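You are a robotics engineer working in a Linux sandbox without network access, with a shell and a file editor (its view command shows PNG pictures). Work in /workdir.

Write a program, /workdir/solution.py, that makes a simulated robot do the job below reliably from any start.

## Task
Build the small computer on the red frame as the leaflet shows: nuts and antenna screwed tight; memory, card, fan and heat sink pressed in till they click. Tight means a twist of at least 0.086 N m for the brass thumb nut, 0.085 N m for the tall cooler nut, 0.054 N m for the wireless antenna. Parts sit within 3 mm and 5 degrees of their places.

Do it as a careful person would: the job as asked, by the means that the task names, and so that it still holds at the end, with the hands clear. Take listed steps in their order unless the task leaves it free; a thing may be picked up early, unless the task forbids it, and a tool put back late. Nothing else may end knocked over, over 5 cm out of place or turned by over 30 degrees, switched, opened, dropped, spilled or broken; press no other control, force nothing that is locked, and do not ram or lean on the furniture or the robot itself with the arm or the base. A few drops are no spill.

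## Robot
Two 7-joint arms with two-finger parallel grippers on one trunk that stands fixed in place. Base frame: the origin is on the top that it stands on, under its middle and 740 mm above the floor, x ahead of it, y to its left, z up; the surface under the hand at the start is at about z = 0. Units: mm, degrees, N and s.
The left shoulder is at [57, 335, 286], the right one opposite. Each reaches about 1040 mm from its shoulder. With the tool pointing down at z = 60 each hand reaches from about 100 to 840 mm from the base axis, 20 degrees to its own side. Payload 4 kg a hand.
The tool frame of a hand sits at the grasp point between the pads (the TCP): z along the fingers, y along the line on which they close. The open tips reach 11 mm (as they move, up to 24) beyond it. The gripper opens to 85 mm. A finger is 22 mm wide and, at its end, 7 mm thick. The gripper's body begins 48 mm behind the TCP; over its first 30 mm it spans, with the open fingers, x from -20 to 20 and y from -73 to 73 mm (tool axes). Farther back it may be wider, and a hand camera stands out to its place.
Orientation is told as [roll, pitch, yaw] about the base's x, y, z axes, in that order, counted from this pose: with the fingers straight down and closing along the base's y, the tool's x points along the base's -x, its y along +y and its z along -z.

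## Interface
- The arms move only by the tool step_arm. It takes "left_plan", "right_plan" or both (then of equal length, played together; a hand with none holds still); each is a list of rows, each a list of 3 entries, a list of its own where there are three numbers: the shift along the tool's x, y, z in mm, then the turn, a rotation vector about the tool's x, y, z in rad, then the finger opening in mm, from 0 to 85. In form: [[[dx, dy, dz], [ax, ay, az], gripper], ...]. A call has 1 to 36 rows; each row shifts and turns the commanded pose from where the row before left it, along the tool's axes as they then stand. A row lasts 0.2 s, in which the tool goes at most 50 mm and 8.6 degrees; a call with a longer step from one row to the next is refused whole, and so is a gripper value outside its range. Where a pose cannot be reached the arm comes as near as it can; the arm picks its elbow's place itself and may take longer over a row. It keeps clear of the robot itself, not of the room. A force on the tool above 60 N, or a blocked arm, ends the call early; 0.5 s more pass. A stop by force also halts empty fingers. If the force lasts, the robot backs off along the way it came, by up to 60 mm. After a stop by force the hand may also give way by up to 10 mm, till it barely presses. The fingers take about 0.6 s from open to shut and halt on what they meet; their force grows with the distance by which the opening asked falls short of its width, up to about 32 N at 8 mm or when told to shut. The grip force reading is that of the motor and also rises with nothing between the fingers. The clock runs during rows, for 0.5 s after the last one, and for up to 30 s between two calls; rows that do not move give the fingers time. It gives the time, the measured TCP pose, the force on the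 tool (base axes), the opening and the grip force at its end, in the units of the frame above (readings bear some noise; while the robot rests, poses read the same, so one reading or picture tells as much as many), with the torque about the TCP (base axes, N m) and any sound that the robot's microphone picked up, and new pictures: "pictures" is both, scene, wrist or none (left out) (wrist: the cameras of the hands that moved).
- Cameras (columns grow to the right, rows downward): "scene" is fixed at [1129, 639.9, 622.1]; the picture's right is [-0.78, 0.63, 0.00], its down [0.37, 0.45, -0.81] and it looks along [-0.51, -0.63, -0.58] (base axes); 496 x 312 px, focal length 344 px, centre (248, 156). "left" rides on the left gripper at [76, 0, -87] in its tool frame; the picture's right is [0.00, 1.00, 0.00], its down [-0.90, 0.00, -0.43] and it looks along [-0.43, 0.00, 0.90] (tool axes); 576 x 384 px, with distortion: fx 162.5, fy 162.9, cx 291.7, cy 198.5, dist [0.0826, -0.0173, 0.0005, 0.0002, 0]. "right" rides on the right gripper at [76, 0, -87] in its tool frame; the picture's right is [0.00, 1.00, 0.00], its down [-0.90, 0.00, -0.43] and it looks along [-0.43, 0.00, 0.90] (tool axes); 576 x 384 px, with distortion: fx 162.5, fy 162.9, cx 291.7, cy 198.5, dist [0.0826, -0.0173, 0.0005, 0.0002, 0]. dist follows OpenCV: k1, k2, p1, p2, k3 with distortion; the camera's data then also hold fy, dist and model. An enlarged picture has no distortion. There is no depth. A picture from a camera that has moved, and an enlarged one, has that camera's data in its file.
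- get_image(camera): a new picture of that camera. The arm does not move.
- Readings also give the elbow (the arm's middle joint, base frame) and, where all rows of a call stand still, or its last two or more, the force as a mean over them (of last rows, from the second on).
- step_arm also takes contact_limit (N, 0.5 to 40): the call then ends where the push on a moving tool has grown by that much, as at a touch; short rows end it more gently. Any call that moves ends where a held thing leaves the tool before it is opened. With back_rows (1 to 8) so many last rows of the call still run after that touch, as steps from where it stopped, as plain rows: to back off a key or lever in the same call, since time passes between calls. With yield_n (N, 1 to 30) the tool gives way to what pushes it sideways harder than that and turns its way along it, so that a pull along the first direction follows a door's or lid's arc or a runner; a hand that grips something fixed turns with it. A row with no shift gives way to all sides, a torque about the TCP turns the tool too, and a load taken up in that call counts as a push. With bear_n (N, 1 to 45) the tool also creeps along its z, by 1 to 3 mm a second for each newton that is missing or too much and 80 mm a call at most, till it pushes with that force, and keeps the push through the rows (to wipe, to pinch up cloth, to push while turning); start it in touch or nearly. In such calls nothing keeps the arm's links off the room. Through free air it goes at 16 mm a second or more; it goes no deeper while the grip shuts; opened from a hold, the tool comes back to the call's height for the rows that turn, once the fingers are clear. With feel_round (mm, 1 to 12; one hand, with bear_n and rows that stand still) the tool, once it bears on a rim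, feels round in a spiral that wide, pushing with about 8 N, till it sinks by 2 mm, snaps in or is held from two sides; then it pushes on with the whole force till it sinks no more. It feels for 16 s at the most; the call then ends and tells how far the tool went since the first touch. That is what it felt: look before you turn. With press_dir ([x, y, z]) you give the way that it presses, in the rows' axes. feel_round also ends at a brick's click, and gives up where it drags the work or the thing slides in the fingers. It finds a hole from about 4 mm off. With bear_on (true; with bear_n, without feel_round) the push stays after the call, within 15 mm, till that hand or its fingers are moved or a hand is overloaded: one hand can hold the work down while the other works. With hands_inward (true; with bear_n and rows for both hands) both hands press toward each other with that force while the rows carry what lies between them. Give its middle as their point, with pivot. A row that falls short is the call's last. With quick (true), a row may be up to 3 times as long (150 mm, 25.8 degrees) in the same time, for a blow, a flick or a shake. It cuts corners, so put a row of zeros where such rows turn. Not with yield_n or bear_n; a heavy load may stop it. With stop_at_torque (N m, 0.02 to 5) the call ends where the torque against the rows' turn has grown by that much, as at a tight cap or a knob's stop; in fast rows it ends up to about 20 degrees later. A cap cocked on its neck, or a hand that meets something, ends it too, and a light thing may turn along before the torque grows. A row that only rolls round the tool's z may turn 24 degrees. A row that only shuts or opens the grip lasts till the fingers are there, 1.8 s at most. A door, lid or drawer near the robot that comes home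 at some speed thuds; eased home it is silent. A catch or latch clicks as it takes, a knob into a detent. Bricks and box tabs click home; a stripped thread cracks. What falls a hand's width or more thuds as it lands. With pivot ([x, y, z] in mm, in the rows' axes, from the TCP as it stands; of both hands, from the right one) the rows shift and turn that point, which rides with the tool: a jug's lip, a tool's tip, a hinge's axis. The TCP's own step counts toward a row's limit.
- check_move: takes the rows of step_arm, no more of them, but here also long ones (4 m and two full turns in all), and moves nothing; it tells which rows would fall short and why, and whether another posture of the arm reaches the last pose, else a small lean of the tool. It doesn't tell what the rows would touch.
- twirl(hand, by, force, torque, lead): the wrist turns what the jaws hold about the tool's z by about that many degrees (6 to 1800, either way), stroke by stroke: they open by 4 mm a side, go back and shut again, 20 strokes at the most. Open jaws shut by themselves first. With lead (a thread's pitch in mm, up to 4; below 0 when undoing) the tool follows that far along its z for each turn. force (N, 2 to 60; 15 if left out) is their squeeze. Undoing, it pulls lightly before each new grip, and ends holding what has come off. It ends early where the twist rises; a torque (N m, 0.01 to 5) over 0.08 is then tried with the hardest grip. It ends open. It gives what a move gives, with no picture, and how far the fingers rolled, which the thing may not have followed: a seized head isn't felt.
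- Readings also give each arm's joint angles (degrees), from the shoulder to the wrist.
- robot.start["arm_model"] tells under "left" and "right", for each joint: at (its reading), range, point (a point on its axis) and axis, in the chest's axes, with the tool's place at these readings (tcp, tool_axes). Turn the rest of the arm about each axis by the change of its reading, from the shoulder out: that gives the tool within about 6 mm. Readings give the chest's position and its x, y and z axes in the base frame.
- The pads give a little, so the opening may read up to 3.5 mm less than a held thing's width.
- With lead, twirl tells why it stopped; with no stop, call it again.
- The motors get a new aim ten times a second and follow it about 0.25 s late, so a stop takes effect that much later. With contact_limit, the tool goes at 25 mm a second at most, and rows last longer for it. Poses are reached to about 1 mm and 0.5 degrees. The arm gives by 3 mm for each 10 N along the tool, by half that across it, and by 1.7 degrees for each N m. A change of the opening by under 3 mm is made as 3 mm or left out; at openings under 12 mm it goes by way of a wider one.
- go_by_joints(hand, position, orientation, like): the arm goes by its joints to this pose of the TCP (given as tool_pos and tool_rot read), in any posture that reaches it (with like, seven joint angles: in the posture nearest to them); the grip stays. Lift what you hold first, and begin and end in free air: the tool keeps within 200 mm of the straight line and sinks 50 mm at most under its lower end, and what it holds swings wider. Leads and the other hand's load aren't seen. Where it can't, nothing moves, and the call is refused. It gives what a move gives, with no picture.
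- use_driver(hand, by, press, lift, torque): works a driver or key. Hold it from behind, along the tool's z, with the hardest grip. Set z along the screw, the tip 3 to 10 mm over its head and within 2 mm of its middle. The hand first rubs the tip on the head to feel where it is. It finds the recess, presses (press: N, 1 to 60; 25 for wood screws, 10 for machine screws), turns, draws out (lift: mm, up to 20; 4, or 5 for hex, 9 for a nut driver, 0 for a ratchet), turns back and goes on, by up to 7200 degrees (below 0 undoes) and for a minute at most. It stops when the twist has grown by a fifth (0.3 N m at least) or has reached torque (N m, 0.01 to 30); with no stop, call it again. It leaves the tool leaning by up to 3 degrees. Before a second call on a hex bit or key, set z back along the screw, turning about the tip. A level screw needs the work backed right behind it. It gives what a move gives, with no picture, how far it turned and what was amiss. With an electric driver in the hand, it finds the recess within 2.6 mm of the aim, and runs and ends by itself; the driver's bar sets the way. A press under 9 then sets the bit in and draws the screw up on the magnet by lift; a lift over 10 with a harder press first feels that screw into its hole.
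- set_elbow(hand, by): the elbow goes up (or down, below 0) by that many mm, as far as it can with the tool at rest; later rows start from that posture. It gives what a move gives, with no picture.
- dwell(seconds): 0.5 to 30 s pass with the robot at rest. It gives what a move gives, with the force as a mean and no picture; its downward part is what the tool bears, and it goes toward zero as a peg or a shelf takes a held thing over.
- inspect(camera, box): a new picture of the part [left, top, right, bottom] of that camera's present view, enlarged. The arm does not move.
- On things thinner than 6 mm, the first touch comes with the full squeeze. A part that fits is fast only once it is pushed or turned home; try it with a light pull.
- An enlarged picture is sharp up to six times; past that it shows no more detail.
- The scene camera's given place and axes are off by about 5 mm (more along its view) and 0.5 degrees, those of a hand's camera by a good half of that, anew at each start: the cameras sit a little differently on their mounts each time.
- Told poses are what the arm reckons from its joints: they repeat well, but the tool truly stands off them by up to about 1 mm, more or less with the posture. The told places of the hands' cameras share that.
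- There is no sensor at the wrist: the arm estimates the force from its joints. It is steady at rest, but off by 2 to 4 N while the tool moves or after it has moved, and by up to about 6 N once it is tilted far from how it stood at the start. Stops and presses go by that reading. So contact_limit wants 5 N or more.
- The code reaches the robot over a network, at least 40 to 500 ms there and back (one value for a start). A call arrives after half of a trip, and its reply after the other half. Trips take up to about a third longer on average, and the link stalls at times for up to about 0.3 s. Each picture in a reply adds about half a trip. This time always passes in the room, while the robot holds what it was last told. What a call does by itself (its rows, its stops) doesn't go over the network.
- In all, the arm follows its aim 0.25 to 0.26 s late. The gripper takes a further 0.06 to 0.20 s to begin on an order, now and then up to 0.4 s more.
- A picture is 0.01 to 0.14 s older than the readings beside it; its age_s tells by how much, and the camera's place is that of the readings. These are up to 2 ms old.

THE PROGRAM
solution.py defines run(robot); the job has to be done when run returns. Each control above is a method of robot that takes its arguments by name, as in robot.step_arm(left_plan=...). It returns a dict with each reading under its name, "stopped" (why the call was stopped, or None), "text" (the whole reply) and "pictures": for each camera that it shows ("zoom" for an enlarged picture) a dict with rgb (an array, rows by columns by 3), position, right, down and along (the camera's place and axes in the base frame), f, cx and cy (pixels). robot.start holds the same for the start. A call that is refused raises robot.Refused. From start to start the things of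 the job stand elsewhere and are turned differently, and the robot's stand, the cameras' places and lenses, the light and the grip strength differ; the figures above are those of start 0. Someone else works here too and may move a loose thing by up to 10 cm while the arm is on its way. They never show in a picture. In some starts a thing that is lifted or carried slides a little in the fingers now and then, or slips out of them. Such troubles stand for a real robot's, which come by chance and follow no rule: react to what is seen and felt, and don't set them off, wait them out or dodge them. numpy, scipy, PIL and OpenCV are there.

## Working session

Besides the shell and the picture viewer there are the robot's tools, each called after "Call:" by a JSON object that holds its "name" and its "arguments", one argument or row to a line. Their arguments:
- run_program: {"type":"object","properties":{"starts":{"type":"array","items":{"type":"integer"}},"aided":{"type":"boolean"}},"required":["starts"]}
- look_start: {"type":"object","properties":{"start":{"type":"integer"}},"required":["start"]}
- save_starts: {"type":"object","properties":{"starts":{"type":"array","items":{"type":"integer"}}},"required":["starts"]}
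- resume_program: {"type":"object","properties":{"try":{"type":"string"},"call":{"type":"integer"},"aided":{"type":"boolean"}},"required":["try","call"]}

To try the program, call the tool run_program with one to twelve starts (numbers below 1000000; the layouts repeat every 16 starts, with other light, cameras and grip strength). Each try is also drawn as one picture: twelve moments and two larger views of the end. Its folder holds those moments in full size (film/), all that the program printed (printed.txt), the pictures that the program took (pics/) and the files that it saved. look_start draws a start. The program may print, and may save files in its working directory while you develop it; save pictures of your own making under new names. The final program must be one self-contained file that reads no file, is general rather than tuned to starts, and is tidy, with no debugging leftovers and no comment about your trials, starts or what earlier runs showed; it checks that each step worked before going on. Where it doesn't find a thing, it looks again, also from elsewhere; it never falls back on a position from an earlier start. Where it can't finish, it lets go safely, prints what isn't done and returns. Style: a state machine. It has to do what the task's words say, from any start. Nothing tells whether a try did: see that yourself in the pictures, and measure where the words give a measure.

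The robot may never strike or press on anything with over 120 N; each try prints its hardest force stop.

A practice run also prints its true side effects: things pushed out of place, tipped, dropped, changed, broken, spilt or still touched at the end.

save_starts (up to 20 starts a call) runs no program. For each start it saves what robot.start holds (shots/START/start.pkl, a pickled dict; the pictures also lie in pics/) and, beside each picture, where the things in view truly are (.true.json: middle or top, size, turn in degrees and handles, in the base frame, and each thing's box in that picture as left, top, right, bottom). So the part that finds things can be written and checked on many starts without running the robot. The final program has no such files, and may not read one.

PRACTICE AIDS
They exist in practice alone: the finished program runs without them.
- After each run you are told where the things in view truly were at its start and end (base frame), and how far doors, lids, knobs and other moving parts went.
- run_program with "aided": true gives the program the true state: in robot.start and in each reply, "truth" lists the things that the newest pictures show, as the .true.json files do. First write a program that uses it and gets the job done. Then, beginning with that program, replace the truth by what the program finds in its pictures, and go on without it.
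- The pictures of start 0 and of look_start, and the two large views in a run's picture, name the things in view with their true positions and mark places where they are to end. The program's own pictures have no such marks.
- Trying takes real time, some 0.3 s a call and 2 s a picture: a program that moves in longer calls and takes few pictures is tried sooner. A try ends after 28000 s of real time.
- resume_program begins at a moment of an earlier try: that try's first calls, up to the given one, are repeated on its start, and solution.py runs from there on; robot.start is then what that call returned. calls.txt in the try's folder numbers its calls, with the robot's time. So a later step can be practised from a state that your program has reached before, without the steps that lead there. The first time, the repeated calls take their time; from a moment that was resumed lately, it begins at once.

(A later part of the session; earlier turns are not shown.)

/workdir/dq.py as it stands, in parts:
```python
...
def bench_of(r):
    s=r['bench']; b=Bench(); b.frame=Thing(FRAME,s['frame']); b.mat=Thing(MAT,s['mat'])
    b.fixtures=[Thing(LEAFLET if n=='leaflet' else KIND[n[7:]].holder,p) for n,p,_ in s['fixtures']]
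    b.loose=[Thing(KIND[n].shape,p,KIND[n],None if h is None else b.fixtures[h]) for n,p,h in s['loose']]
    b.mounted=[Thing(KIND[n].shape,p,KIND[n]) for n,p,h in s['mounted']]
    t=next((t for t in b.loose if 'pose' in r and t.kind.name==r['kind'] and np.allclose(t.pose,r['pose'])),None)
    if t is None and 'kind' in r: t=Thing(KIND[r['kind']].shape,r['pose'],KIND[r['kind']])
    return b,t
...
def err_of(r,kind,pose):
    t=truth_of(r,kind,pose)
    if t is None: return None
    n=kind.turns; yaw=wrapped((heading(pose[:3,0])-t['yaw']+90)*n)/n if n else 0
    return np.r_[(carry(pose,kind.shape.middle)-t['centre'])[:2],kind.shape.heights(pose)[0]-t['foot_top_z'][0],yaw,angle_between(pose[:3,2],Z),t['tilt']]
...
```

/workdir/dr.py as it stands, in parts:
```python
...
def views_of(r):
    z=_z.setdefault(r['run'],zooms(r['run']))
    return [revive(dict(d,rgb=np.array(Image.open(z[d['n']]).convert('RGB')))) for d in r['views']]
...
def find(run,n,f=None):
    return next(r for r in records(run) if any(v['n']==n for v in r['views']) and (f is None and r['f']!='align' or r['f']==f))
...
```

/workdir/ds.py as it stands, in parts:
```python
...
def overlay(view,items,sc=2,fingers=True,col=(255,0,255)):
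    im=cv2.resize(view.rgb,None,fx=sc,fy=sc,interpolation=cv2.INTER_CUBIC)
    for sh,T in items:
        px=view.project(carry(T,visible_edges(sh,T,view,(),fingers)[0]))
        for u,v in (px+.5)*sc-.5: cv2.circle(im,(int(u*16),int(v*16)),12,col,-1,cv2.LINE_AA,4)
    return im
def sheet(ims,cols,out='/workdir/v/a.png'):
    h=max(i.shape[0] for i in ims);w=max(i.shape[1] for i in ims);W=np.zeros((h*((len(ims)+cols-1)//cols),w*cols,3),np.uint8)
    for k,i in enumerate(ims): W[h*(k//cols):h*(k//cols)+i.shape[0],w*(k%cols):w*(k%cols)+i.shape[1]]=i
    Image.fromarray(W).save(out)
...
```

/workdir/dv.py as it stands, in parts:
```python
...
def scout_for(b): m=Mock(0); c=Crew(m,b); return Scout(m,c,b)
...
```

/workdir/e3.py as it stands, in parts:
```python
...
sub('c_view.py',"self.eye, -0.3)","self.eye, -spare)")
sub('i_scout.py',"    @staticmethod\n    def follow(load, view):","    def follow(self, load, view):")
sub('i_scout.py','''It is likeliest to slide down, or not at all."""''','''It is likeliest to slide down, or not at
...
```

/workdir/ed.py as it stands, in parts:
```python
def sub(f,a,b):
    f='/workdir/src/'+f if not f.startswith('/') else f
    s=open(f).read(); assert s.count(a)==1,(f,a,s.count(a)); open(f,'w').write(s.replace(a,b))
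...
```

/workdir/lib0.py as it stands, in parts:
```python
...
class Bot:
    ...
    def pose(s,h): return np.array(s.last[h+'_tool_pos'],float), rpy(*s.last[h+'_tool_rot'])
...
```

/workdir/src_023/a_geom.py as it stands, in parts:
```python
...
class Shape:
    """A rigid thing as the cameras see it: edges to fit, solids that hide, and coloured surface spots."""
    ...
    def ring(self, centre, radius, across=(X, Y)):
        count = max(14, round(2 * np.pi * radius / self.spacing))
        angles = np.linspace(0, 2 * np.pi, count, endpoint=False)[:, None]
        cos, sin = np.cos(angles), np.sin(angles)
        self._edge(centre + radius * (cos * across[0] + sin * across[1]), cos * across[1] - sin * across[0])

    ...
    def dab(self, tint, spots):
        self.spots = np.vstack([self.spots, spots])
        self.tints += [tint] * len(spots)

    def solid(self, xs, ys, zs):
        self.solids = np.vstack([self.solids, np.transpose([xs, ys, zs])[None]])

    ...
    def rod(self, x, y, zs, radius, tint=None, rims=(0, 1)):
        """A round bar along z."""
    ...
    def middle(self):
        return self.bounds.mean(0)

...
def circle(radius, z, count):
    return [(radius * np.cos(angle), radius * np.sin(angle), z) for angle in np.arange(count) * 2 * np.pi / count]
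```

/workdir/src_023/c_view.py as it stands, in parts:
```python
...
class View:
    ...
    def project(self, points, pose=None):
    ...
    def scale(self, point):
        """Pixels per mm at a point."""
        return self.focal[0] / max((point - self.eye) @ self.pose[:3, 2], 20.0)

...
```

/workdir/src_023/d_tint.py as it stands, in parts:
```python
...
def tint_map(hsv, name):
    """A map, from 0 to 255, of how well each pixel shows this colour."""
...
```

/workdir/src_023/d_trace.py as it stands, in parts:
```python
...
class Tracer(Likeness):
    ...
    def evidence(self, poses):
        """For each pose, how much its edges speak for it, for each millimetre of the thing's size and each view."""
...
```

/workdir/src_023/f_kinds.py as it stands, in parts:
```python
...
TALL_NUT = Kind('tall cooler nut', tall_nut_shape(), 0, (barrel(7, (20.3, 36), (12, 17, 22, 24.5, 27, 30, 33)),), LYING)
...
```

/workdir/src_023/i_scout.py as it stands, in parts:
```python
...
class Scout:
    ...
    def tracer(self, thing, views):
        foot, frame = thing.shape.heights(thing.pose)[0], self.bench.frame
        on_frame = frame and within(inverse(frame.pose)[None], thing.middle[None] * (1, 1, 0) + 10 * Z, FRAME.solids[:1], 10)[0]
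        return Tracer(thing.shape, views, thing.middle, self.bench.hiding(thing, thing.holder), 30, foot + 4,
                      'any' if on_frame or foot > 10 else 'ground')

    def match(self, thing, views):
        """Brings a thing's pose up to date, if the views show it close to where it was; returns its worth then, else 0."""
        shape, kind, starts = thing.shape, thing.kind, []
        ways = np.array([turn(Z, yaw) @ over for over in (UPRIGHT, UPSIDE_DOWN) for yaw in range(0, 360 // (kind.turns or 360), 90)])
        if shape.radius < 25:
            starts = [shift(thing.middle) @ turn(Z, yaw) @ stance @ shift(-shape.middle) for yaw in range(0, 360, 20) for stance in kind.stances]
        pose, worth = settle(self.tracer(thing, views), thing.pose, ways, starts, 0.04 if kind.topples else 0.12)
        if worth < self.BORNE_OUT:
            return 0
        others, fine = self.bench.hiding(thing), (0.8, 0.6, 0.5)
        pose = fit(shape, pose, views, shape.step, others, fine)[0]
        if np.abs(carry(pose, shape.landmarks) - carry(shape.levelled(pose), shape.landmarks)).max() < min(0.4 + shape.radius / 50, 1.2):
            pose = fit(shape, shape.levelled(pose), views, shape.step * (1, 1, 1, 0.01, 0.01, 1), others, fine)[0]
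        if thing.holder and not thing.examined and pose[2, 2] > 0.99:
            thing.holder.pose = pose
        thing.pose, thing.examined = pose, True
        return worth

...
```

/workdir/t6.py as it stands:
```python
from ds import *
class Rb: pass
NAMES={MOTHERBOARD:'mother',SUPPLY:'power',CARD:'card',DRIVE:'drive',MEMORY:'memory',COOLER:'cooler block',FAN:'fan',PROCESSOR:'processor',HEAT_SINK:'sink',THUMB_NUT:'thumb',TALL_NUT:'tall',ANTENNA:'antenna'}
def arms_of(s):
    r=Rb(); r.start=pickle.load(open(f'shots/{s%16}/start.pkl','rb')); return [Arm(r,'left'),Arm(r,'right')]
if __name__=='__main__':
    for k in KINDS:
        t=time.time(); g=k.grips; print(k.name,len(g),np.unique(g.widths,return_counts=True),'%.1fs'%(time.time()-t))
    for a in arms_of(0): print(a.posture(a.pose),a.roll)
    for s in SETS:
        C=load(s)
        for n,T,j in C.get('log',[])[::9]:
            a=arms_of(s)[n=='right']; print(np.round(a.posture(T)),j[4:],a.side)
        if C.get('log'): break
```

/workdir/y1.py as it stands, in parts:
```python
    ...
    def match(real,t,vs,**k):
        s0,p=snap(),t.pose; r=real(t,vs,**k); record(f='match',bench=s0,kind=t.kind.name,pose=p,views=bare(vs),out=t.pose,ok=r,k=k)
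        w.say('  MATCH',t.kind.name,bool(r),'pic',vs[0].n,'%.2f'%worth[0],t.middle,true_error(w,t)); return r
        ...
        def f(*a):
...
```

```bash
cd /workdir && grep -n "def zooms" -A4 *.py | head; ls runs/023_start101/pics | wc -l; ls runs/023_start101/pics | sed -n '1,6p;300,310p'; grep -c inspect runs/023_start101/log.txt; grep -n "MATCH tall\|TESTDROP\|set_back\|CONFIRM tall" runs/023_start101/log.txt | cut -c1-200
```

```text
ds2.py:6:def zooms(run): return sorted(f for f in glob.glob(f'/workdir/runs/{run}/pics/*_zoom.png'))
ds2.py-7-FULL=[17,18,19,20,22,24,28,30,31]
ds2.py-8-def survey_set(s,run='016'):
ds2.py-9-    """bench with frame, scout, 30 views"""
ds2.py-10-    m=Mock(s); m.start['pictures']={n:pic(f'/workdir/runs/{run}_start{s}/pics/000_{n}.png') for n in('left','right','scene')}
1122
000_left.json
000_left.png
000_right.json
000_right.png
000_scene.json
000_scene.png
211_zoom.png
213_zoom.json
213_zoom.png
215_zoom.json
215_zoom.png
217_zoom.json
217_zoom.png
219_zoom.json
219_zoom.png
222_zoom.json
222_zoom.png
558
210:  TESTDROP cooler [ 647.8 -108.1  112.6]
211:== set_back cooler t336 real 557 TEST
268:== set_back cooler t426 real 682 it is gone from where it was
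388:  MATCH tall cooler nut True pic 131 0.67 [534.9  45.3  23.7] err [-0.1  0.3] foot -0.5 yaw +0.0 tilt 0/0
403:  TESTDROP tall cooler nut [617.5 -12.2 118.6]
404:== set_back tall cooler nut t622 real 971 TEST
416:  MATCH tall cooler nut False pic 136 -0.01 [617.5 -12.2  44.3] err [ 4.5 41.8] foot -0.1 yaw +0.0 tilt 2/180
426:  MATCH tall cooler nut False pic 140 -0.01 [514.6 -33.7   9.2] err [-98.4  20.3] foot -23.7 yaw +0.0 tilt 90/180
432:  MATCH tall cooler nut False pic 142 -0.33 [613.6 109.4  20.2] err [78.6  4.4] foot +5.4 yaw +0.0 tilt 97/0
438:  MATCH tall cooler nut True pic 144 0.46 [613.1 -53.1  45.3] err [0.1 0.9] foot +1.0 yaw +0.0 tilt 180/180
439:== set_back tall cooler nut t690 real 1051 it is gone from where it was
446:  MATCH tall cooler nut True pic 146 0.33 [613.1 -53.2  44. ] err [0.1 0.8] foot -0.3 yaw +0.0 tilt 180/180
451:== set_back tall cooler nut t706 real 1071 it is not where it was
458:  MATCH tall cooler nut True pic 149 0.39 [613.1 -52.9  44.6] err [0.1 1.1] foot +0.4 yaw +0.0 tilt 180/180
486:  MATCH tall cooler nut False pic 154 0.21 [ 633.  -402.8   13.7] err [-1.   0.2] foot +4.9 yaw +0.0 tilt 90/85
496:  MATCH tall cooler nut False pic 158 0.19 [ 632.1 -400.9   14. ] err [-1.9  2.1] foot -0.8 yaw +0.0 tilt 64/85
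501:  MATCH tall cooler nut False pic 160 -0.02 [ 723.2 -276.4   39.9] err [ 89.2 126.6] foot +23.7 yaw +0.0 tilt 117/85
506:  MATCH tall cooler nut True pic 162 0.22 [ 630.2 -409.2    4.6] err [-3.8 -6.2] foot -16.4 yaw +0.0 tilt 17/85
511:  MATCH tall cooler nut False pic 164 -0.11 [ 697.7 -271.6   35. ] err [ 63.7 131.4] foot +20.2 yaw +0.0 tilt 112/85
516:  MATCH tall cooler nut False pic 166 0.17 [ 639.  -394.5   24.6] err [5.  8.5] foot +3.7 yaw +0.0 tilt 24/85
521:  MATCH tall cooler nut False pic 168 -0.04 [ 742.1 -274.5   36.3] err [108.1 128.5] foot +20.1 yaw +0.0 tilt 118/85
526:  MATCH tall cooler nut False pic 170 0.10 [ 524.6 -467.9    9. ] err [-109.4  -64.9] foot -2.9 yaw +0.0 tilt 100/85
531:  MATCH tall cooler nut False pic 172 0.13 [ 675.7 -275.8   38.2] err [ 41.7 127.2] foot +22.2 yaw +0.0 tilt 117/85
532:== set_back tall cooler nut t841 real 1260 it is gone from where it was
539:  MATCH tall cooler nut False pic 174 0.16 [ 630.2 -409.2    4.6] err [-3.8 -6.2] foot -16.4 yaw +0.0 tilt 17/85
549:  MATCH tall cooler nut False pic 178 0.12 [ 632.2 -412.7   20.2] err [-1.8 -9.7] foot -0.6 yaw +0.0 tilt 167/85
554:  MATCH tall cooler nut False pic 180 -0.28 [ 670.1 -288.3   42.9] err [ 36.1 114.7] foot +23.3 yaw +0.0 tilt 40/85
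559:  MATCH tall cooler nut False pic 182 0.22 [ 632.  -400.    13.9] err [-2.  3.] foot +3.2 yaw +0.0 tilt 96/85
564:  MATCH tall cooler nut False pic 184 0.03 [ 743.5 -277.    36.5] err [109.5 126. ] foot +21.4 yaw +0.0 tilt 113/85
569:  MATCH tall cooler nut False pic 186 0.06 [ 524.8 -470.4   12. ] err [-109.2  -67.4] foot -2.7 yaw +0.0 tilt 111/85
574:  MATCH tall cooler nut False pic 188 -0.03 [ 664.8 -275.5   47.9] err [ 30.8 127.5] foot +26.7 yaw +0.0 tilt 155/85
579:  MATCH tall cooler nut False pic 190 0.04 [ 505.1 -464.7   20.3] err [-128.9  -61.7] foot -0.6 yaw +0.0 tilt 9/85
584:  MATCH tall cooler nut False pic 192 -0.04 [ 694.6 -285.6   41.6] err [ 60.6 117.4] foot +20.7 yaw +0.0 tilt 10/85
585:== set_back tall cooler nut t925 real 1361 it is gone from where it was
635:  MATCH tall cooler nut False pic 224 0.21 [ 632.6 -400.6   15.1] err [-1.4  2.4] foot +6.2 yaw +0.0 tilt 89/85
641:  MATCH tall cooler nut False pic 226 -0.37 [595.9  94.8  19.4] err [ 60.9 -10.2] foot +4.0 yaw +0.0 tilt 99/0
647:  MATCH tall cooler nut False pic 228 -0.09 [ 721.4 -105.2   43. ] err [ 186.4 -210.2] foot +18.4 yaw +0.0 tilt 175/0
652:  MATCH tall cooler nut False pic 230 -0.07 [ 444.4 -476.2   15.5] err [-189.6  -73.2] foot -2.2 yaw +0.0 tilt 125/85
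657:  MATCH tall cooler nut False pic 232 -0.10 [776.3 -66.4  24.2] err [ 241.3 -171.4] foot +5.4 yaw +0.0 tilt 111/0
662:  MATCH tall cooler nut False pic 234 -0.06 [747.  -36.3  42.5] err [ 212.  -141.3] foot +17.9 yaw +0.0 tilt 156/0
668:  MATCH tall cooler nut False pic 236 -0.27 [726.9 561.9  19. ] err [191.9 456.9] foot -5.8 yaw +0.0 tilt 172/0
673:  MATCH tall cooler nut False pic 238 -0.40 [592.2  76.7  20.1] err [ 57.2 -28.3] foot +3.9 yaw +0.0 tilt 101/0
680:  MATCH tall cooler nut True pic 240 0.66 [535.  105.5  25.1] err [0.  0.5] foot +0.9 yaw +0.0 tilt 0/0
722:  MATCH tall cooler nut True pic 248 0.45 [700.4 -69.1  60.5] err [-0.6  0.9] foot +0.3 yaw +0.0 tilt 0/0
744:== set_back tall cooler nut t1289 real 1893 it is nowhere to be seen
794:  MATCH tall cooler nut False pic 281 0.18 [ 631.6 -400.7   15.1] err [-1.4  2.3] foot +5.0 yaw +0.0 tilt 94/85
799:  MATCH tall cooler nut False pic 283 -0.08 [767.3 -85.3  22.7] err [ 67.3 -15.3] foot -25.6 yaw +0.0 tilt 105/0
805:  MATCH tall cooler nut False pic 285 0.02 [607.4   5.2  42.1] err [-92.6  75.2] foot -13.6 yaw +0.0 tilt 169/0
811:  MATCH tall cooler nut False pic 287 -0.16 [ 328.7 -491.4   13.5] err [-304.3  -88.4] foot +2.6 yaw +0.0 tilt 97/85
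817:  MATCH tall cooler nut False pic 289 -0.35 [691.2  92.6  21.8] err [ -8.8 162.6] foot -23.7 yaw +0.0 tilt 96/0
823:  MATCH tall cooler nut False pic 291 -0.19 [ 442.1 -498.2   14.3] err [-190.9  -95.2] foot +3.3 yaw +0.0 tilt 78/85
825:== set_back tall cooler nut t1417 real 2056 it is nowhere to be seen
875:  MATCH tall cooler nut False pic 323 0.20 [ 634.1 -399.9   10.4] err [1.1 3.1] foot -0.4 yaw +0.0 tilt 96/85
880:  MATCH tall cooler nut False pic 325 0.01 [773.6 -65.8  26.9] err [73.6  4.2] foot -21.5 yaw +0.0 tilt 106/0
885:  MATCH tall cooler nut False pic 327 -0.13 [688.4 -38.6  34. ] err [-11.6  31.4] foot -10.9 yaw +0.0 tilt 82/0
890:  MATCH tall cooler nut False pic 329 -0.08 [ 365.6 -491.5   12.2] err [-267.4  -88.5] foot +1.7 yaw +0.0 tilt 95/85
895:  MATCH tall cooler nut False pic 331 -0.02 [775.3 -27.9  21.5] err [75.3 42.1] foot -26.6 yaw +0.0 tilt 104/0
900:  MATCH tall cooler nut False pic 333 -0.15 [ 364.5 -510.3   12.2] err [-268.5 -107.3] foot +0.2 yaw +0.0 tilt 75/85
902:== set_back tall cooler nut t1530 real 2194 it is nowhere to be seen
952:  MATCH tall cooler nut False pic 365 -0.13 [ 404.  -494.4   13.5] err [-229.   -91.4] foot +4.6 yaw +0.0 tilt 87/85
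958:  MATCH tall cooler nut False pic 367 -0.36 [688.9  94.5  18.5] err [-11.1 164.5] foot -26.3 yaw +0.0 tilt 94/0
964:  MATCH tall cooler nut False pic 369 -0.16 [ 603.5 -113.5   35. ] err [-96.5 -43.5] foot -14.2 yaw +0.0 tilt 67/0
969:  MATCH tall cooler nut False pic 371 -0.12 [ 428.2 -255.2   20.4] err [-204.8  147.8] foot -0.4 yaw +0.0 tilt 166/85
975:  MATCH tall cooler nut False pic 373 -0.35 [691.4  77.4  24.3] err [ -8.6 147.4] foot -21.8 yaw +0.0 tilt 78/0
980:  MATCH tall cooler nut False pic 375 -0.02 [729.3 102.1  30.9] err [ 29.3 172.1] foot -15.0 yaw +0.0 tilt 97/0
986:  MATCH tall cooler nut False pic 377 0.19 [ 633.7 -402.    11.8] err [0.7 1. ] foot -0.4 yaw +0.0 tilt 75/85
988:== set_back tall cooler nut t1666 real 2344 it is nowhere to be seen
1038:  MATCH tall cooler nut False pic 409 0.14 [ 632.  -400.2   12.5] err [-1.   2.8] foot +1.7 yaw +0.0 tilt 97/85
1043:  MATCH tall cooler nut False pic 411 -0.27 [776.2 -35.8  23.8] err [76.2 34.2] foot -24.2 yaw +0.0 tilt 105/0
1049:  MATCH tall cooler nut False pic 413 -0.24 [729.2 504.5  14.4] err [ 29.2 574.5] foot -37.8 yaw +0.0 tilt 122/0
1055:  MATCH tall cooler nut False pic 415 -0.14 [777.2 -65.   18.9] err [77.2  5. ] foot -27.7 yaw +0.0 tilt 100/0
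1061:  MATCH tall cooler nut False pic 417 -0.05 [619.    4.5  42.2] err [-81.   74.5] foot -13.4 yaw +0.0 tilt 176/0
1067:  MATCH tall cooler nut False pic 419 -0.11 [ 438.7 -489.5   10. ] err [-194.3  -86.5] foot -0.7 yaw +0.0 tilt 96/85
1069:== set_back tall cooler nut t1799 real 2494 it is nowhere to be seen
1119:  MATCH tall cooler nut True pic 451 0.22 [ 633.  -403.    11.4] err [ 0. -0.] foot +1.2 yaw +0.0 tilt 94/85
1124:  MATCH tall cooler nut False pic 453 -0.08 [ 443.  -503.    14.8] err [-190. -100.] foot +6.1 yaw +0.0 tilt 87/85
1129:  MATCH tall cooler nut False pic 455 -0.15 [ 329.7 -490.9   14.5] err [-303.3  -87.9] foot +1.6 yaw +0.0 tilt 104/85
1134:  MATCH tall cooler nut False pic 457 -0.15 [771.3 -98.   20.6] err [ 71.3 -28. ] foot -25.3 yaw +0.0 tilt 97/0
1141:  MATCH tall cooler nut False pic 459 0.20 [ 633.  -403.    11.4] err [ 0. -0.] foot +1.2 yaw +0.0 tilt 94/85
1151:  MATCH tall cooler nut False pic 463 0.21 [ 631.6 -412.6   22.9] err [-1.4 -9.6] foot +1.9 yaw +0.0 tilt 166/85
1156:  MATCH tall cooler nut False pic 465 0.10 [ 704.  -275.1   38.5] err [ 71.  127.9] foot +23.4 yaw +0.0 tilt 113/85
1161:  MATCH tall cooler nut False pic 467 0.02 [ 528.  -476.    12.1] err [-105.  -73.] foot -1.3 yaw +0.0 tilt 106/85
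1166:  MATCH tall cooler nut False pic 469 -0.08 [ 728.8 -273.    36.3] err [ 95.8 130. ] foot +20.8 yaw +0.0 tilt 115/85
1171:  MATCH tall cooler nut False pic 471 -0.41 [ 514.7 -303.5    8.4] err [-118.3   99.5] foot -0.4 yaw +0.0 tilt 88/85
1176:  MATCH tall cooler nut False pic 473 0.11 [ 676.1 -275.8   38.1] err [ 43.1 127.2] foot +20.8 yaw +0.0 tilt 124/85
1181:  MATCH tall cooler nut False pic 475 0.06 [ 536.3 -462.3   23.2] err [-96.7 -59.3] foot +2.4 yaw +0.0 tilt 8/85
1186:  MATCH tall cooler nut False pic 477 0.04 [ 751.2 -275.7   37.6] err [118.2 127.3] foot +22.5 yaw +0.0 tilt 113/85
1187:== set_back tall cooler nut t1981 real 2699 it is gone from where it was
1237:  MATCH tall cooler nut True pic 509 0.24 [ 633.  -402.7   11.5] err [0.  0.3] foot +1.5 yaw +0.0 tilt 93/85
1242:  MATCH tall cooler nut False pic 511 -0.17 [775.1 -59.3  22.7] err [75.1 10.7] foot -26.2 yaw +0.0 tilt 108/0
1247:  MATCH tall cooler nut False pic 513 -0.15 [ 401.  -482.8   10.3] err [-232.   -79.8] foot -0.5 yaw +0.0 tilt 79/85
1252:  MATCH tall cooler nut False pic 515 -0.19 [775.2 -85.3  22.7] err [ 75.2 -15.3] foot -26.3 yaw +0.0 tilt 108/0
1257:  MATCH tall cooler nut False pic 517 -0.12 [ 439.1 -479.4    9. ] err [-193.9  -76.4] foot -3.0 yaw +0.0 tilt 100/85
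1264:  MATCH tall cooler nut False pic 519 0.14 [ 633.  -402.7   11.5] err [0.  0.3] foot +1.5 yaw +0.0 tilt 93/85
1274:  MATCH tall cooler nut False pic 523 0.15 [ 634.8 -401.4   15.6] err [1.8 1.6] foot +0.3 yaw +0.0 tilt 62/85
1279:  MATCH tall cooler nut False pic 525 -0.05 [ 698.5 -272.2   34.8] err [ 65.5 130.8] foot +19.6 yaw +0.0 tilt 114/85
1284:  MATCH tall cooler nut False pic 527 0.22 [ 633.3 -414.9   25.5] err [  0.3 -11.9] foot +4.3 yaw +0.0 tilt 163/85
1289:  MATCH tall cooler nut False pic 529 -0.85 [ 684.1 -273.    35.7] err [ 51.1 130. ] foot +19.5 yaw +0.0 tilt 118/85
1294:  MATCH tall cooler nut False pic 531 0.01 [ 525.6 -475.1   13.1] err [-107.4  -72.1] foot -2.4 yaw +0.0 tilt 115/85
1299:  MATCH tall cooler nut False pic 533 0.05 [ 668.2 -273.4   36.3] err [ 35.2 129.6] foot +20.7 yaw +0.0 tilt 115/85
1304:  MATCH tall cooler nut False pic 535 0.16 [ 643.  -389.7   20.3] err [10.  13.3] foot -0.7 yaw +0.0 tilt 11/85
1309:  MATCH tall cooler nut False pic 537 0.02 [ 740.6 -277.8   37.4] err [107.6 125.2] foot +28.5 yaw +0.0 tilt 88/85
1310:== set_back tall cooler nut t2166 real 2898 it is gone from where it was
1337:  TESTDROP fan [634.8 -95.6 119.7]
1338:== set_back fan t2203 real 2938 TEST
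1360:== set_back fan t2232 real 2971 it is gone from where it was
```

```bash
cd /workdir && sed -i "s|^def zooms(run): .*|def zooms(run): return sorted(glob.glob(f'/workdir/runs/{run}/pics/*_zoom.png'),key=lambda f:int(os.path.basename(f).split('_')[0]))|" ds2.py && grep -n "^import\|^from" ds2.py ds.py | head; cat > t81.py <<'E'
from dv import *
import sys
# variants of the tall nut's shape on recorded matches
def variant(v):
    shape = Shape(1.0)
    t={0:None,1:'grey',2:'grey',3:'steel'}[v]
    shape.rod(0, 0, (0, 20.3), 5.5, t, rims=(0,))
    shape.rod(0, 0, (20.3, 35.6), 7.0, t, rims=(0,))
    shape.ring(36.5 * Z, 6.5)
    if v>=2: shape.ring(13.5*Z,5.55)
    shape.solid((-4.5, 4.5), (-4.5, 4.5), (30, 36.5))
    for radius in (1.5, 3.2, 4.8):
        shape.dab('steel', circle(radius, 36.5, 8))
    return shape
cases=[('023_start97',120),('023_start97',127),('023_start101',154),('023_start101',182),('023_start101',323),('023_start101',459),('023_start101',146),('023_start101',131),('023_start101',248),('023_start101',160),('023_start101',172),('023_start101',170),('023_start101',285)]
for run,n in cases[int(sys.argv[1])::2]:
    r=find(run,n); vs=views_of(r); b,t=bench_of(r); s=scout_for(b); out=[]
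    for v in (0,1,2,3):
        sh=variant(v); th=replace(t,shape=sh); 
        if t in b.loose: b.loose.remove(t)
        s.BORNE_OUT=-9
        w=s.match(th,vs); e=err_of(r,TALL_NUT,th.pose); out.append('%.2f(%.1f,%d/%d)'%(w,np.hypot(*e[:2]),e[4],e[5]))
    print(run,n,*out,flush=True)
E
export OMP_NUM_THREADS=1; (python3 t81.py 0 & python3 t81.py 1; wait)
```

```text
ds2.py:1:from mock import *
ds2.py:2:import resource,os
ds2.py:19:from t6 import NAMES
ds.py:1:import glob,pickle,json,time,sys
ds.py:3:from PIL import Image
023_start97 120 0.21(10.1,15/85) 0.12(2.5,61/85) 0.18(1.0,85/85) 0.17(1.0,85/85)
023_start97 127 0.21(14.0,13/85) 0.16(10.2,10/85) 0.13(0.3,83/85) 0.14(13.3,14/85)
023_start101 154 0.21(1.5,86/85) 0.20(1.5,86/85) 0.25(1.2,86/85) 0.27(1.2,86/85)
023_start101 182 0.22(0.5,94/85) 0.12(0.5,94/85) 0.13(0.7,90/85) 0.11(0.8,85/85)
023_start101 323 0.20(0.3,93/85) 0.12(0.3,92/85) 0.10(0.7,89/85) 0.09(0.7,89/85)
023_start101 459 0.20(2.8,64/85) 0.15(2.8,64/85) 0.15(0.9,84/85) 0.16(0.9,84/85)
023_start101 146 0.33(0.9,179/180) 0.28(0.8,179/180) 0.33(0.8,179/180) 0.36(0.8,179/180)
023_start101 131 0.67(0.3,0/0) 0.44(0.4,0/0) 0.51(0.4,0/0) 0.57(0.4,0/0)
023_start101 248 0.45(1.0,0/0) 0.37(1.0,0/0) 0.40(1.0,0/0) 0.42(1.0,0/0)
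023_start101 160 -0.02(172.0,102/85) -0.05(172.7,102/85) -0.06(161.3,107/85) -0.06(160.9,90/85)
023_start101 170 0.10(142.6,10/85) -0.06(142.2,8/85) -0.08(142.5,10/85) 0.00(142.4,9/85)
023_start101 172 0.13(160.1,94/85) 0.11(159.8,95/85) 0.04(159.9,95/85) 0.06(159.9,95/85)
023_start101 285 0.02(114.1,69/0) -0.02(109.5,81/0) -0.04(109.7,72/0) -0.15(114.8,63/0)
```

```bash
cd /workdir && export OMP_NUM_THREADS=1 && cat > t82.py <<'E'
from dv import *
exec(open('t81.py').read().split('cases=')[0])
ims=[]
for run,n in [('023_start97',120),('023_start101',154),('023_start101',323),('023_start108',88)]:
    r=find(run,n); vs=views_of(r); b,t=bench_of(r); s=scout_for(b)
    sh=variant(2); th=replace(t,shape=sh)
    if t in b.loose: b.loose.remove(t)
    s.BORNE_OUT=-9; w=s.match(th,vs); tr=s.tracer(th,vs); p=th.pose[None]
    print(run,n,'ev %.2f like %.2f'%(tr.evidence(p)[0],tr(p,1.0,stride=2)[0]),err_of(r,TALL_NUT,th.pose).round(1))
    for v in vs:
        px=v.project(th.middle[None])[0]; h=30*v.scale(th.middle); M=np.array([[190/h,0,190-px[0]*190/h],[0,190/h,190-px[1]*190/h]])
        ov=overlay(v,[(sh,th.pose)],sc=1,col=(255,0,255))
        e=np.uint8(np.hypot(*np.float32(np.moveaxis(v.edges,2,0)))/4)
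        for im in (ov,np.dstack([e,tint_map(v.hsv,'grey'),tint_map(v.hsv,'ground')])): ims.append(cv2.warpAffine(im,M,(380,380),flags=cv2.INTER_LINEAR))
sheet(ims,4)
E
python3 t82.py
```

```text
023_start97 120 ev 0.28 like 0.60 [ 0.9  0.5  4.5  0.  85.6 85. ]
023_start101 154 ev 0.30 like 0.63 [-0.7  1.   4.   0.  86.2 85. ]
023_start101 323 ev 0.16 like 0.64 [ 0.1  0.7  3.6  0.  90.  85. ]Traceback (most recent call last):
  File "/workdir/t82.py", line 5, in <module>
    r=find(run,n); vs=views_of(r); b,t=bench_of(r); s=scout_for(b)
  File "/workdir/dr.py", line 15, in find
    return next(r for r in records(run) if any(v['n']==n for v in r['views']) and (f is None and r['f']!='align' or r['f']==f))
StopIteration
```

View /workdir/v/a.png

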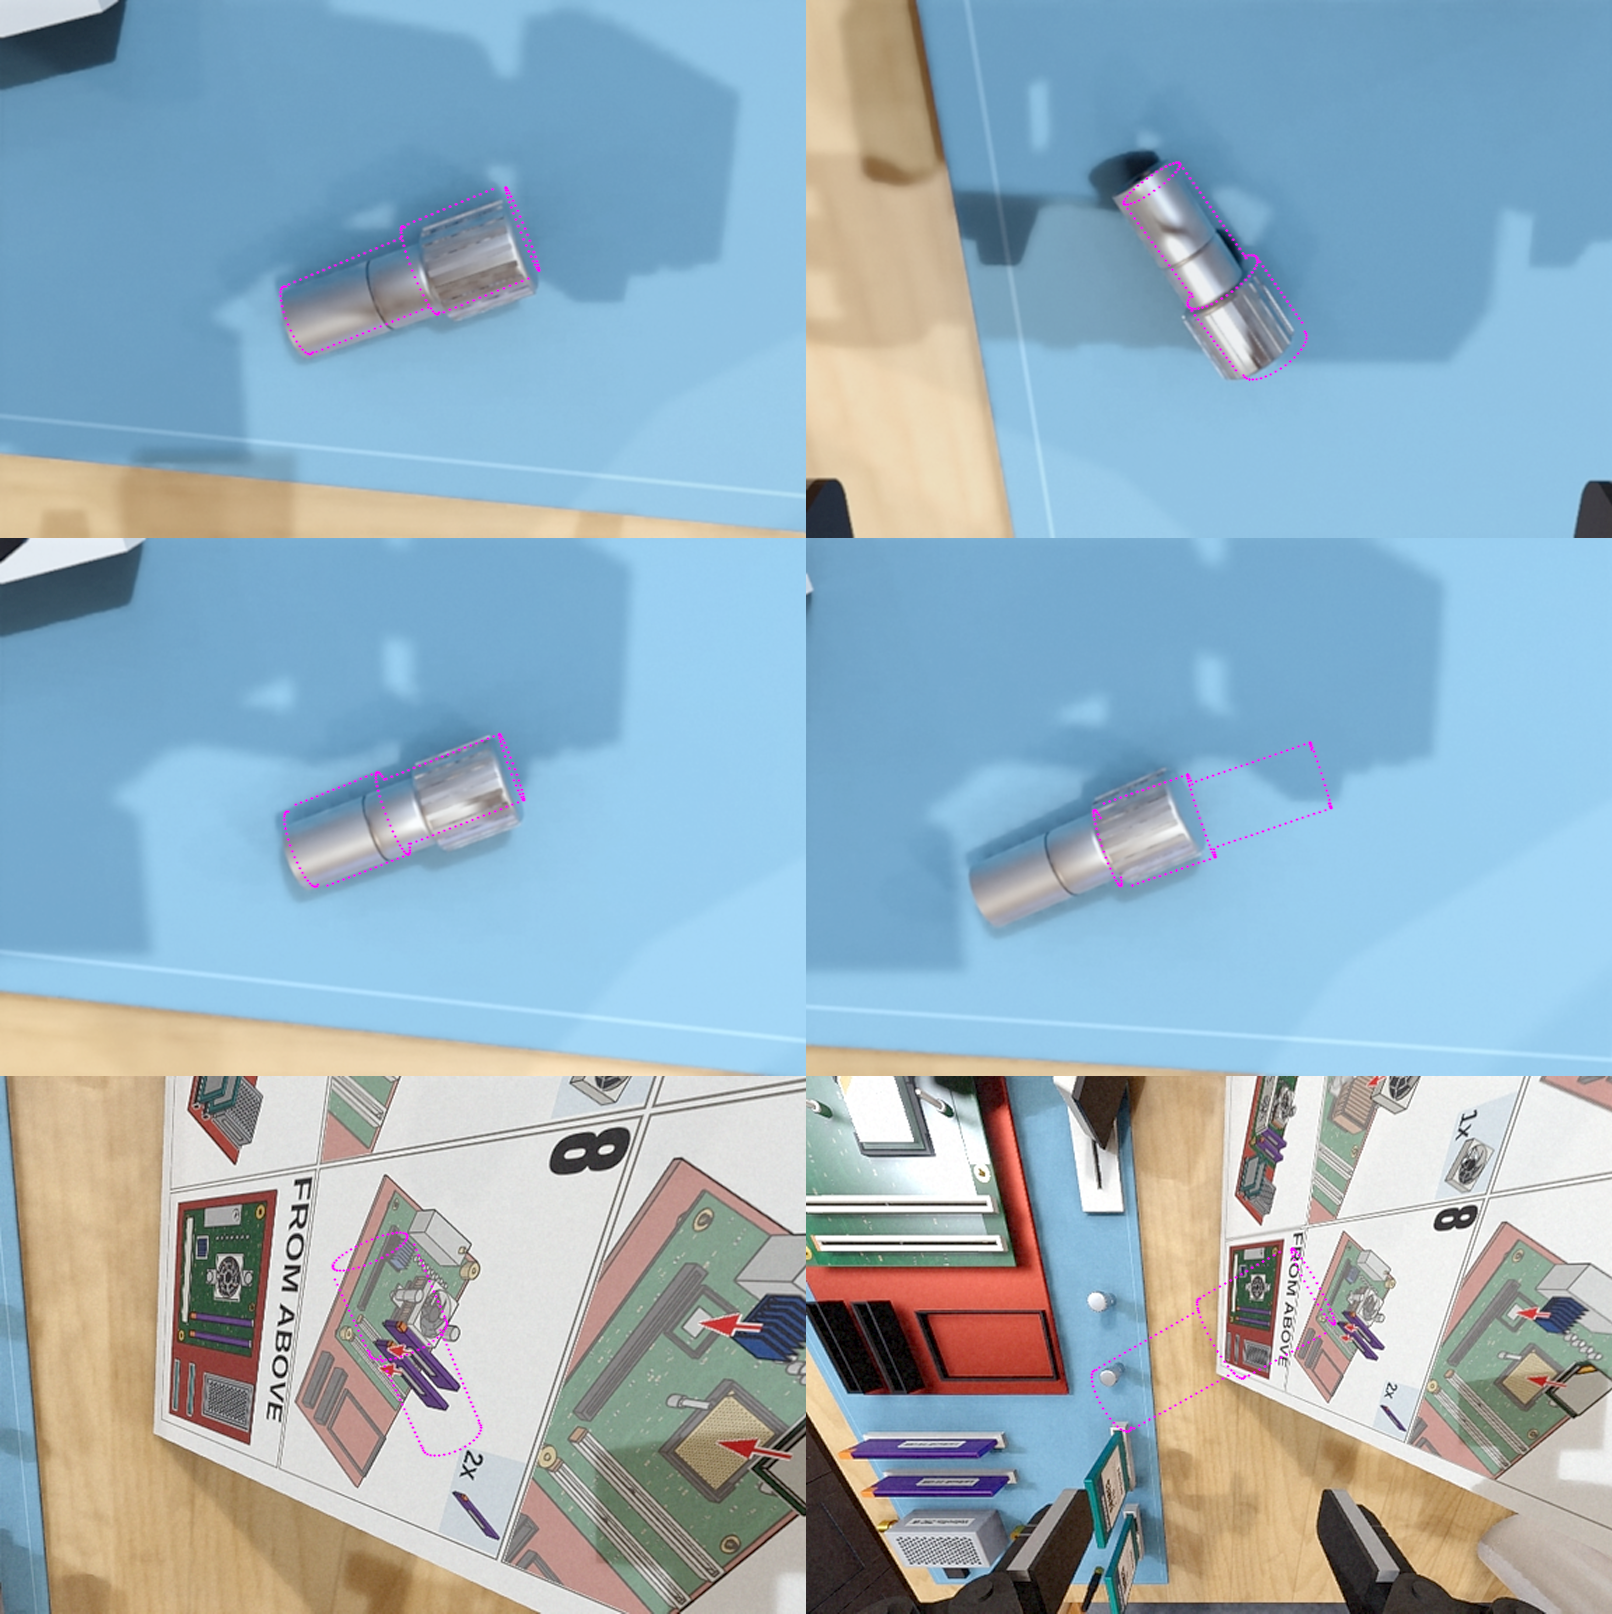

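```bash
cd /workdir && export OMP_NUM_THREADS=1 && sed -i "s/,('023_start108',88)//; s/^sheet(ims,4)/sheet(ims,4); import shutil; shutil.copy('v\/a.png','v\/nut.png')/" t82.py && python3 t82.py
```

```text
023_start97 120 ev 0.28 like 0.60 [ 0.9  0.5  4.5  0.  85.6 85. ]
023_start101 154 ev 0.30 like 0.63 [-0.7  1.   4.   0.  86.2 85. ]
023_start101 323 ev 0.16 like 0.64 [ 0.1  0.7  3.6  0.  90.  85. ]
```

View /workdir/v/nut.png

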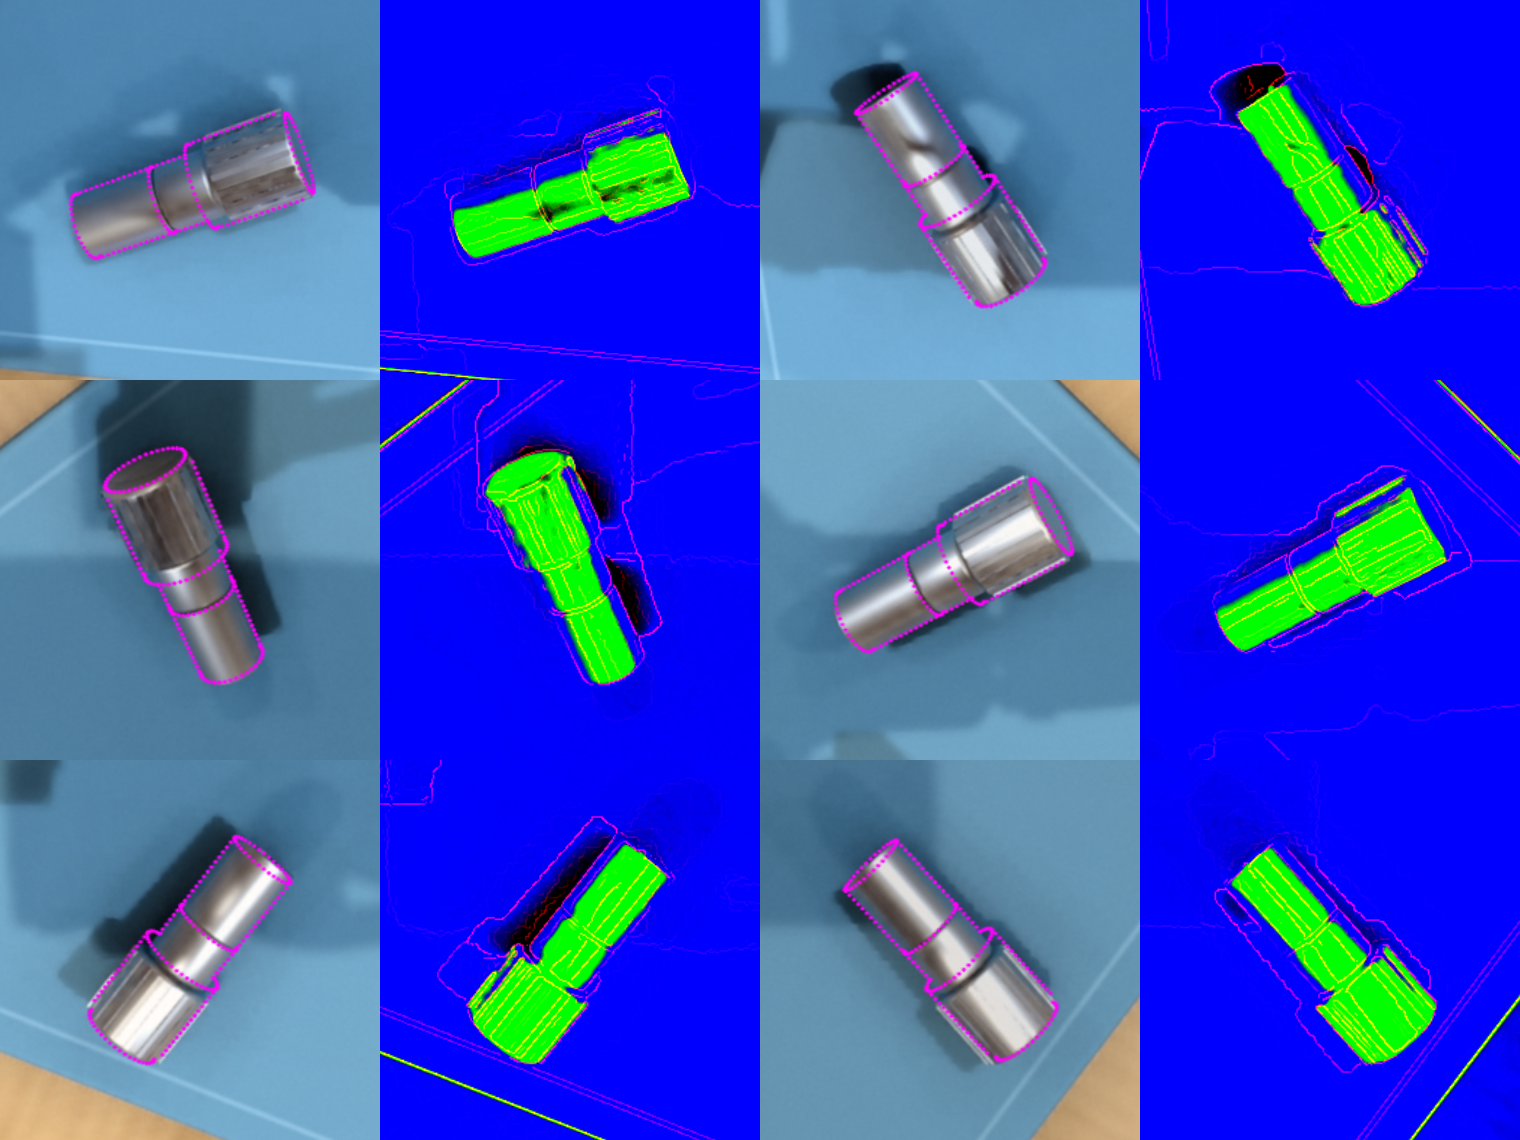

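```bash
cd /workdir && export OMP_NUM_THREADS=1 && python3 - <<'E'
from ed import *
sub('i_scout.py',"starts, 0.04 if kind.topples else 0.12)","starts, 0.04 if kind.topples or thing.pose[2, 2] < 0.8 else 0.12)")
E
./build.sh y1.py; cat > t81.py <<'E'
from dv import *
import sys
def variant(v):
    shape = Shape(1.0)
    t={0:None,1:'steel',2:'steel',3:'steel'}[v]; h,r=(22.3,7.0) if v<2 else (22.3,7.25) if v==2 else (21.8,7.25)
    shape.rod(0, 0, (0, 13.7), 5.5, t)
    shape.rod(0, 0, (13.7, h), 5.5, t, rims=())
    shape.rod(0, 0, (h, 35.6), r, t, rims=(0,))
    shape.ring(36.5 * Z, 6.5)
    shape.solid((-4.5, 4.5), (-4.5, 4.5), (30, 36.5))
    for radius in (1.5, 3.2, 4.8):
        shape.dab('steel', circle(radius, 36.5, 8))
    return shape
cases=[('023_start97',120),('023_start97',127),('023_start101',154),('023_start101',182),('023_start101',323),('023_start101',459),('023_start101',146),('023_start101',131),('023_start101',248),('023_start101',240),('023_start101',160),('023_start101',172),('023_start101',170),('023_start101',285)]
for run,n in cases[int(sys.argv[1])::2]:
    r=find(run,n); vs=views_of(r); b,t=bench_of(r); s=scout_for(b); out=[]
    for v in (0,1,2,3):
        sh=variant(v); th=replace(t,shape=sh); 
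        if t in b.loose: b.loose.remove(t)
        s.BORNE_OUT=-9
        w=s.match(th,vs); e=err_of(r,TALL_NUT,th.pose); out.append('%.2f(%.1f,%d/%d)'%(w,np.hypot(*e[:2]),e[4],e[5]))
    print(run,n,*out,flush=True)
E
head -12 mock.py | cut -c1-160; (python3 t81.py 0 & python3 t81.py 1; wait)
```

```text
"""A kinematic stand-in for the robot, to catch errors before a real try."""
from ds import *
class Mock:
    class Refused(Exception): pass
    def __init__(s,k):
        s.start=pickle.load(open(f'/workdir/shots/{k%16}/start.pkl','rb')); s.arms={n:Arm(s,n) for n in('left','right')}
        s.pose={n:a.pose for n,a in s.arms.items()}; s.w=dict(left=85,right=85); s.t=0; s.j={n:a.roll for n,a in s.arms.items()}; s.calls=0
    def reply(s):
        r=dict(time=s.t,text='',stopped=None,pictures={}); s.calls+=1
        for n,T in s.pose.items():
            r[n+'_tool_pos']=T[:3,3].tolist(); r[n+'_tool_rot']=Rotation.from_matrix(T[:3,:3]@DOWNWARD[:3,:3]).as_euler('xyz',degrees=True).tolist()
            r[n+'_grip_width']=s.w[n]; r[n+'_force']=[0,0,0]; r[n+'_joint angles']=[0]*6+[s.j[n]*s.arms[n].side]
023_start97 127 0.39(0.3,83/85) 0.38(0.4,83/85) 0.40(0.6,83/85) 0.32(0.6,84/85)
023_start97 120 0.40(1.0,85/85) 0.44(1.1,85/85) 0.40(1.1,85/85) 0.37(1.0,84/85)
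023_start101 182 0.41(0.8,89/85) 0.33(1.3,89/85) 0.35(0.9,89/85) 0.29(1.1,85/85)
023_start101 154 0.48(1.3,86/85) 0.48(1.3,86/85) 0.46(1.2,86/85) 0.39(1.2,86/85)
023_start101 459 0.40(1.0,85/85) 0.41(1.0,85/85) 0.41(1.0,84/85) 0.35(1.0,84/85)
023_start101 323 0.43(0.8,89/85) 0.34(0.9,82/85) 0.34(1.0,83/85) 0.31(1.1,83/85)
023_start101 131 0.72(0.5,0/0) 0.54(0.5,0/0) 0.56(0.5,0/0) 0.56(0.4,0/0)
023_start101 146 0.49(0.9,179/180) 0.47(0.9,179/180) 0.43(0.8,179/180) 0.43(0.8,179/180)
023_start101 240 0.71(0.5,0/0) 0.54(0.5,0/0) 0.55(0.4,0/0) 0.55(0.4,0/0)
023_start101 248 0.49(1.0,0/0) 0.42(1.0,0/0) 0.44(1.1,0/0) 0.42(1.0,0/0)
023_start101 160 -0.00(171.6,101/85) -0.02(169.5,101/85) -0.05(170.2,101/85) -0.01(161.2,108/85)
023_start101 172 -0.02(158.3,31/85) 0.13(160.7,107/85) 0.04(160.2,89/85) 0.12(159.8,95/85)
023_start101 170 0.07(141.0,6/85) -0.04(142.4,9/85) -0.05(142.6,9/85) -0.03(142.7,10/85)
023_start101 285 0.01(114.8,64/0) 0.00(109.5,76/0) -0.08(117.9,153/0) -0.03(114.3,135/0)
```

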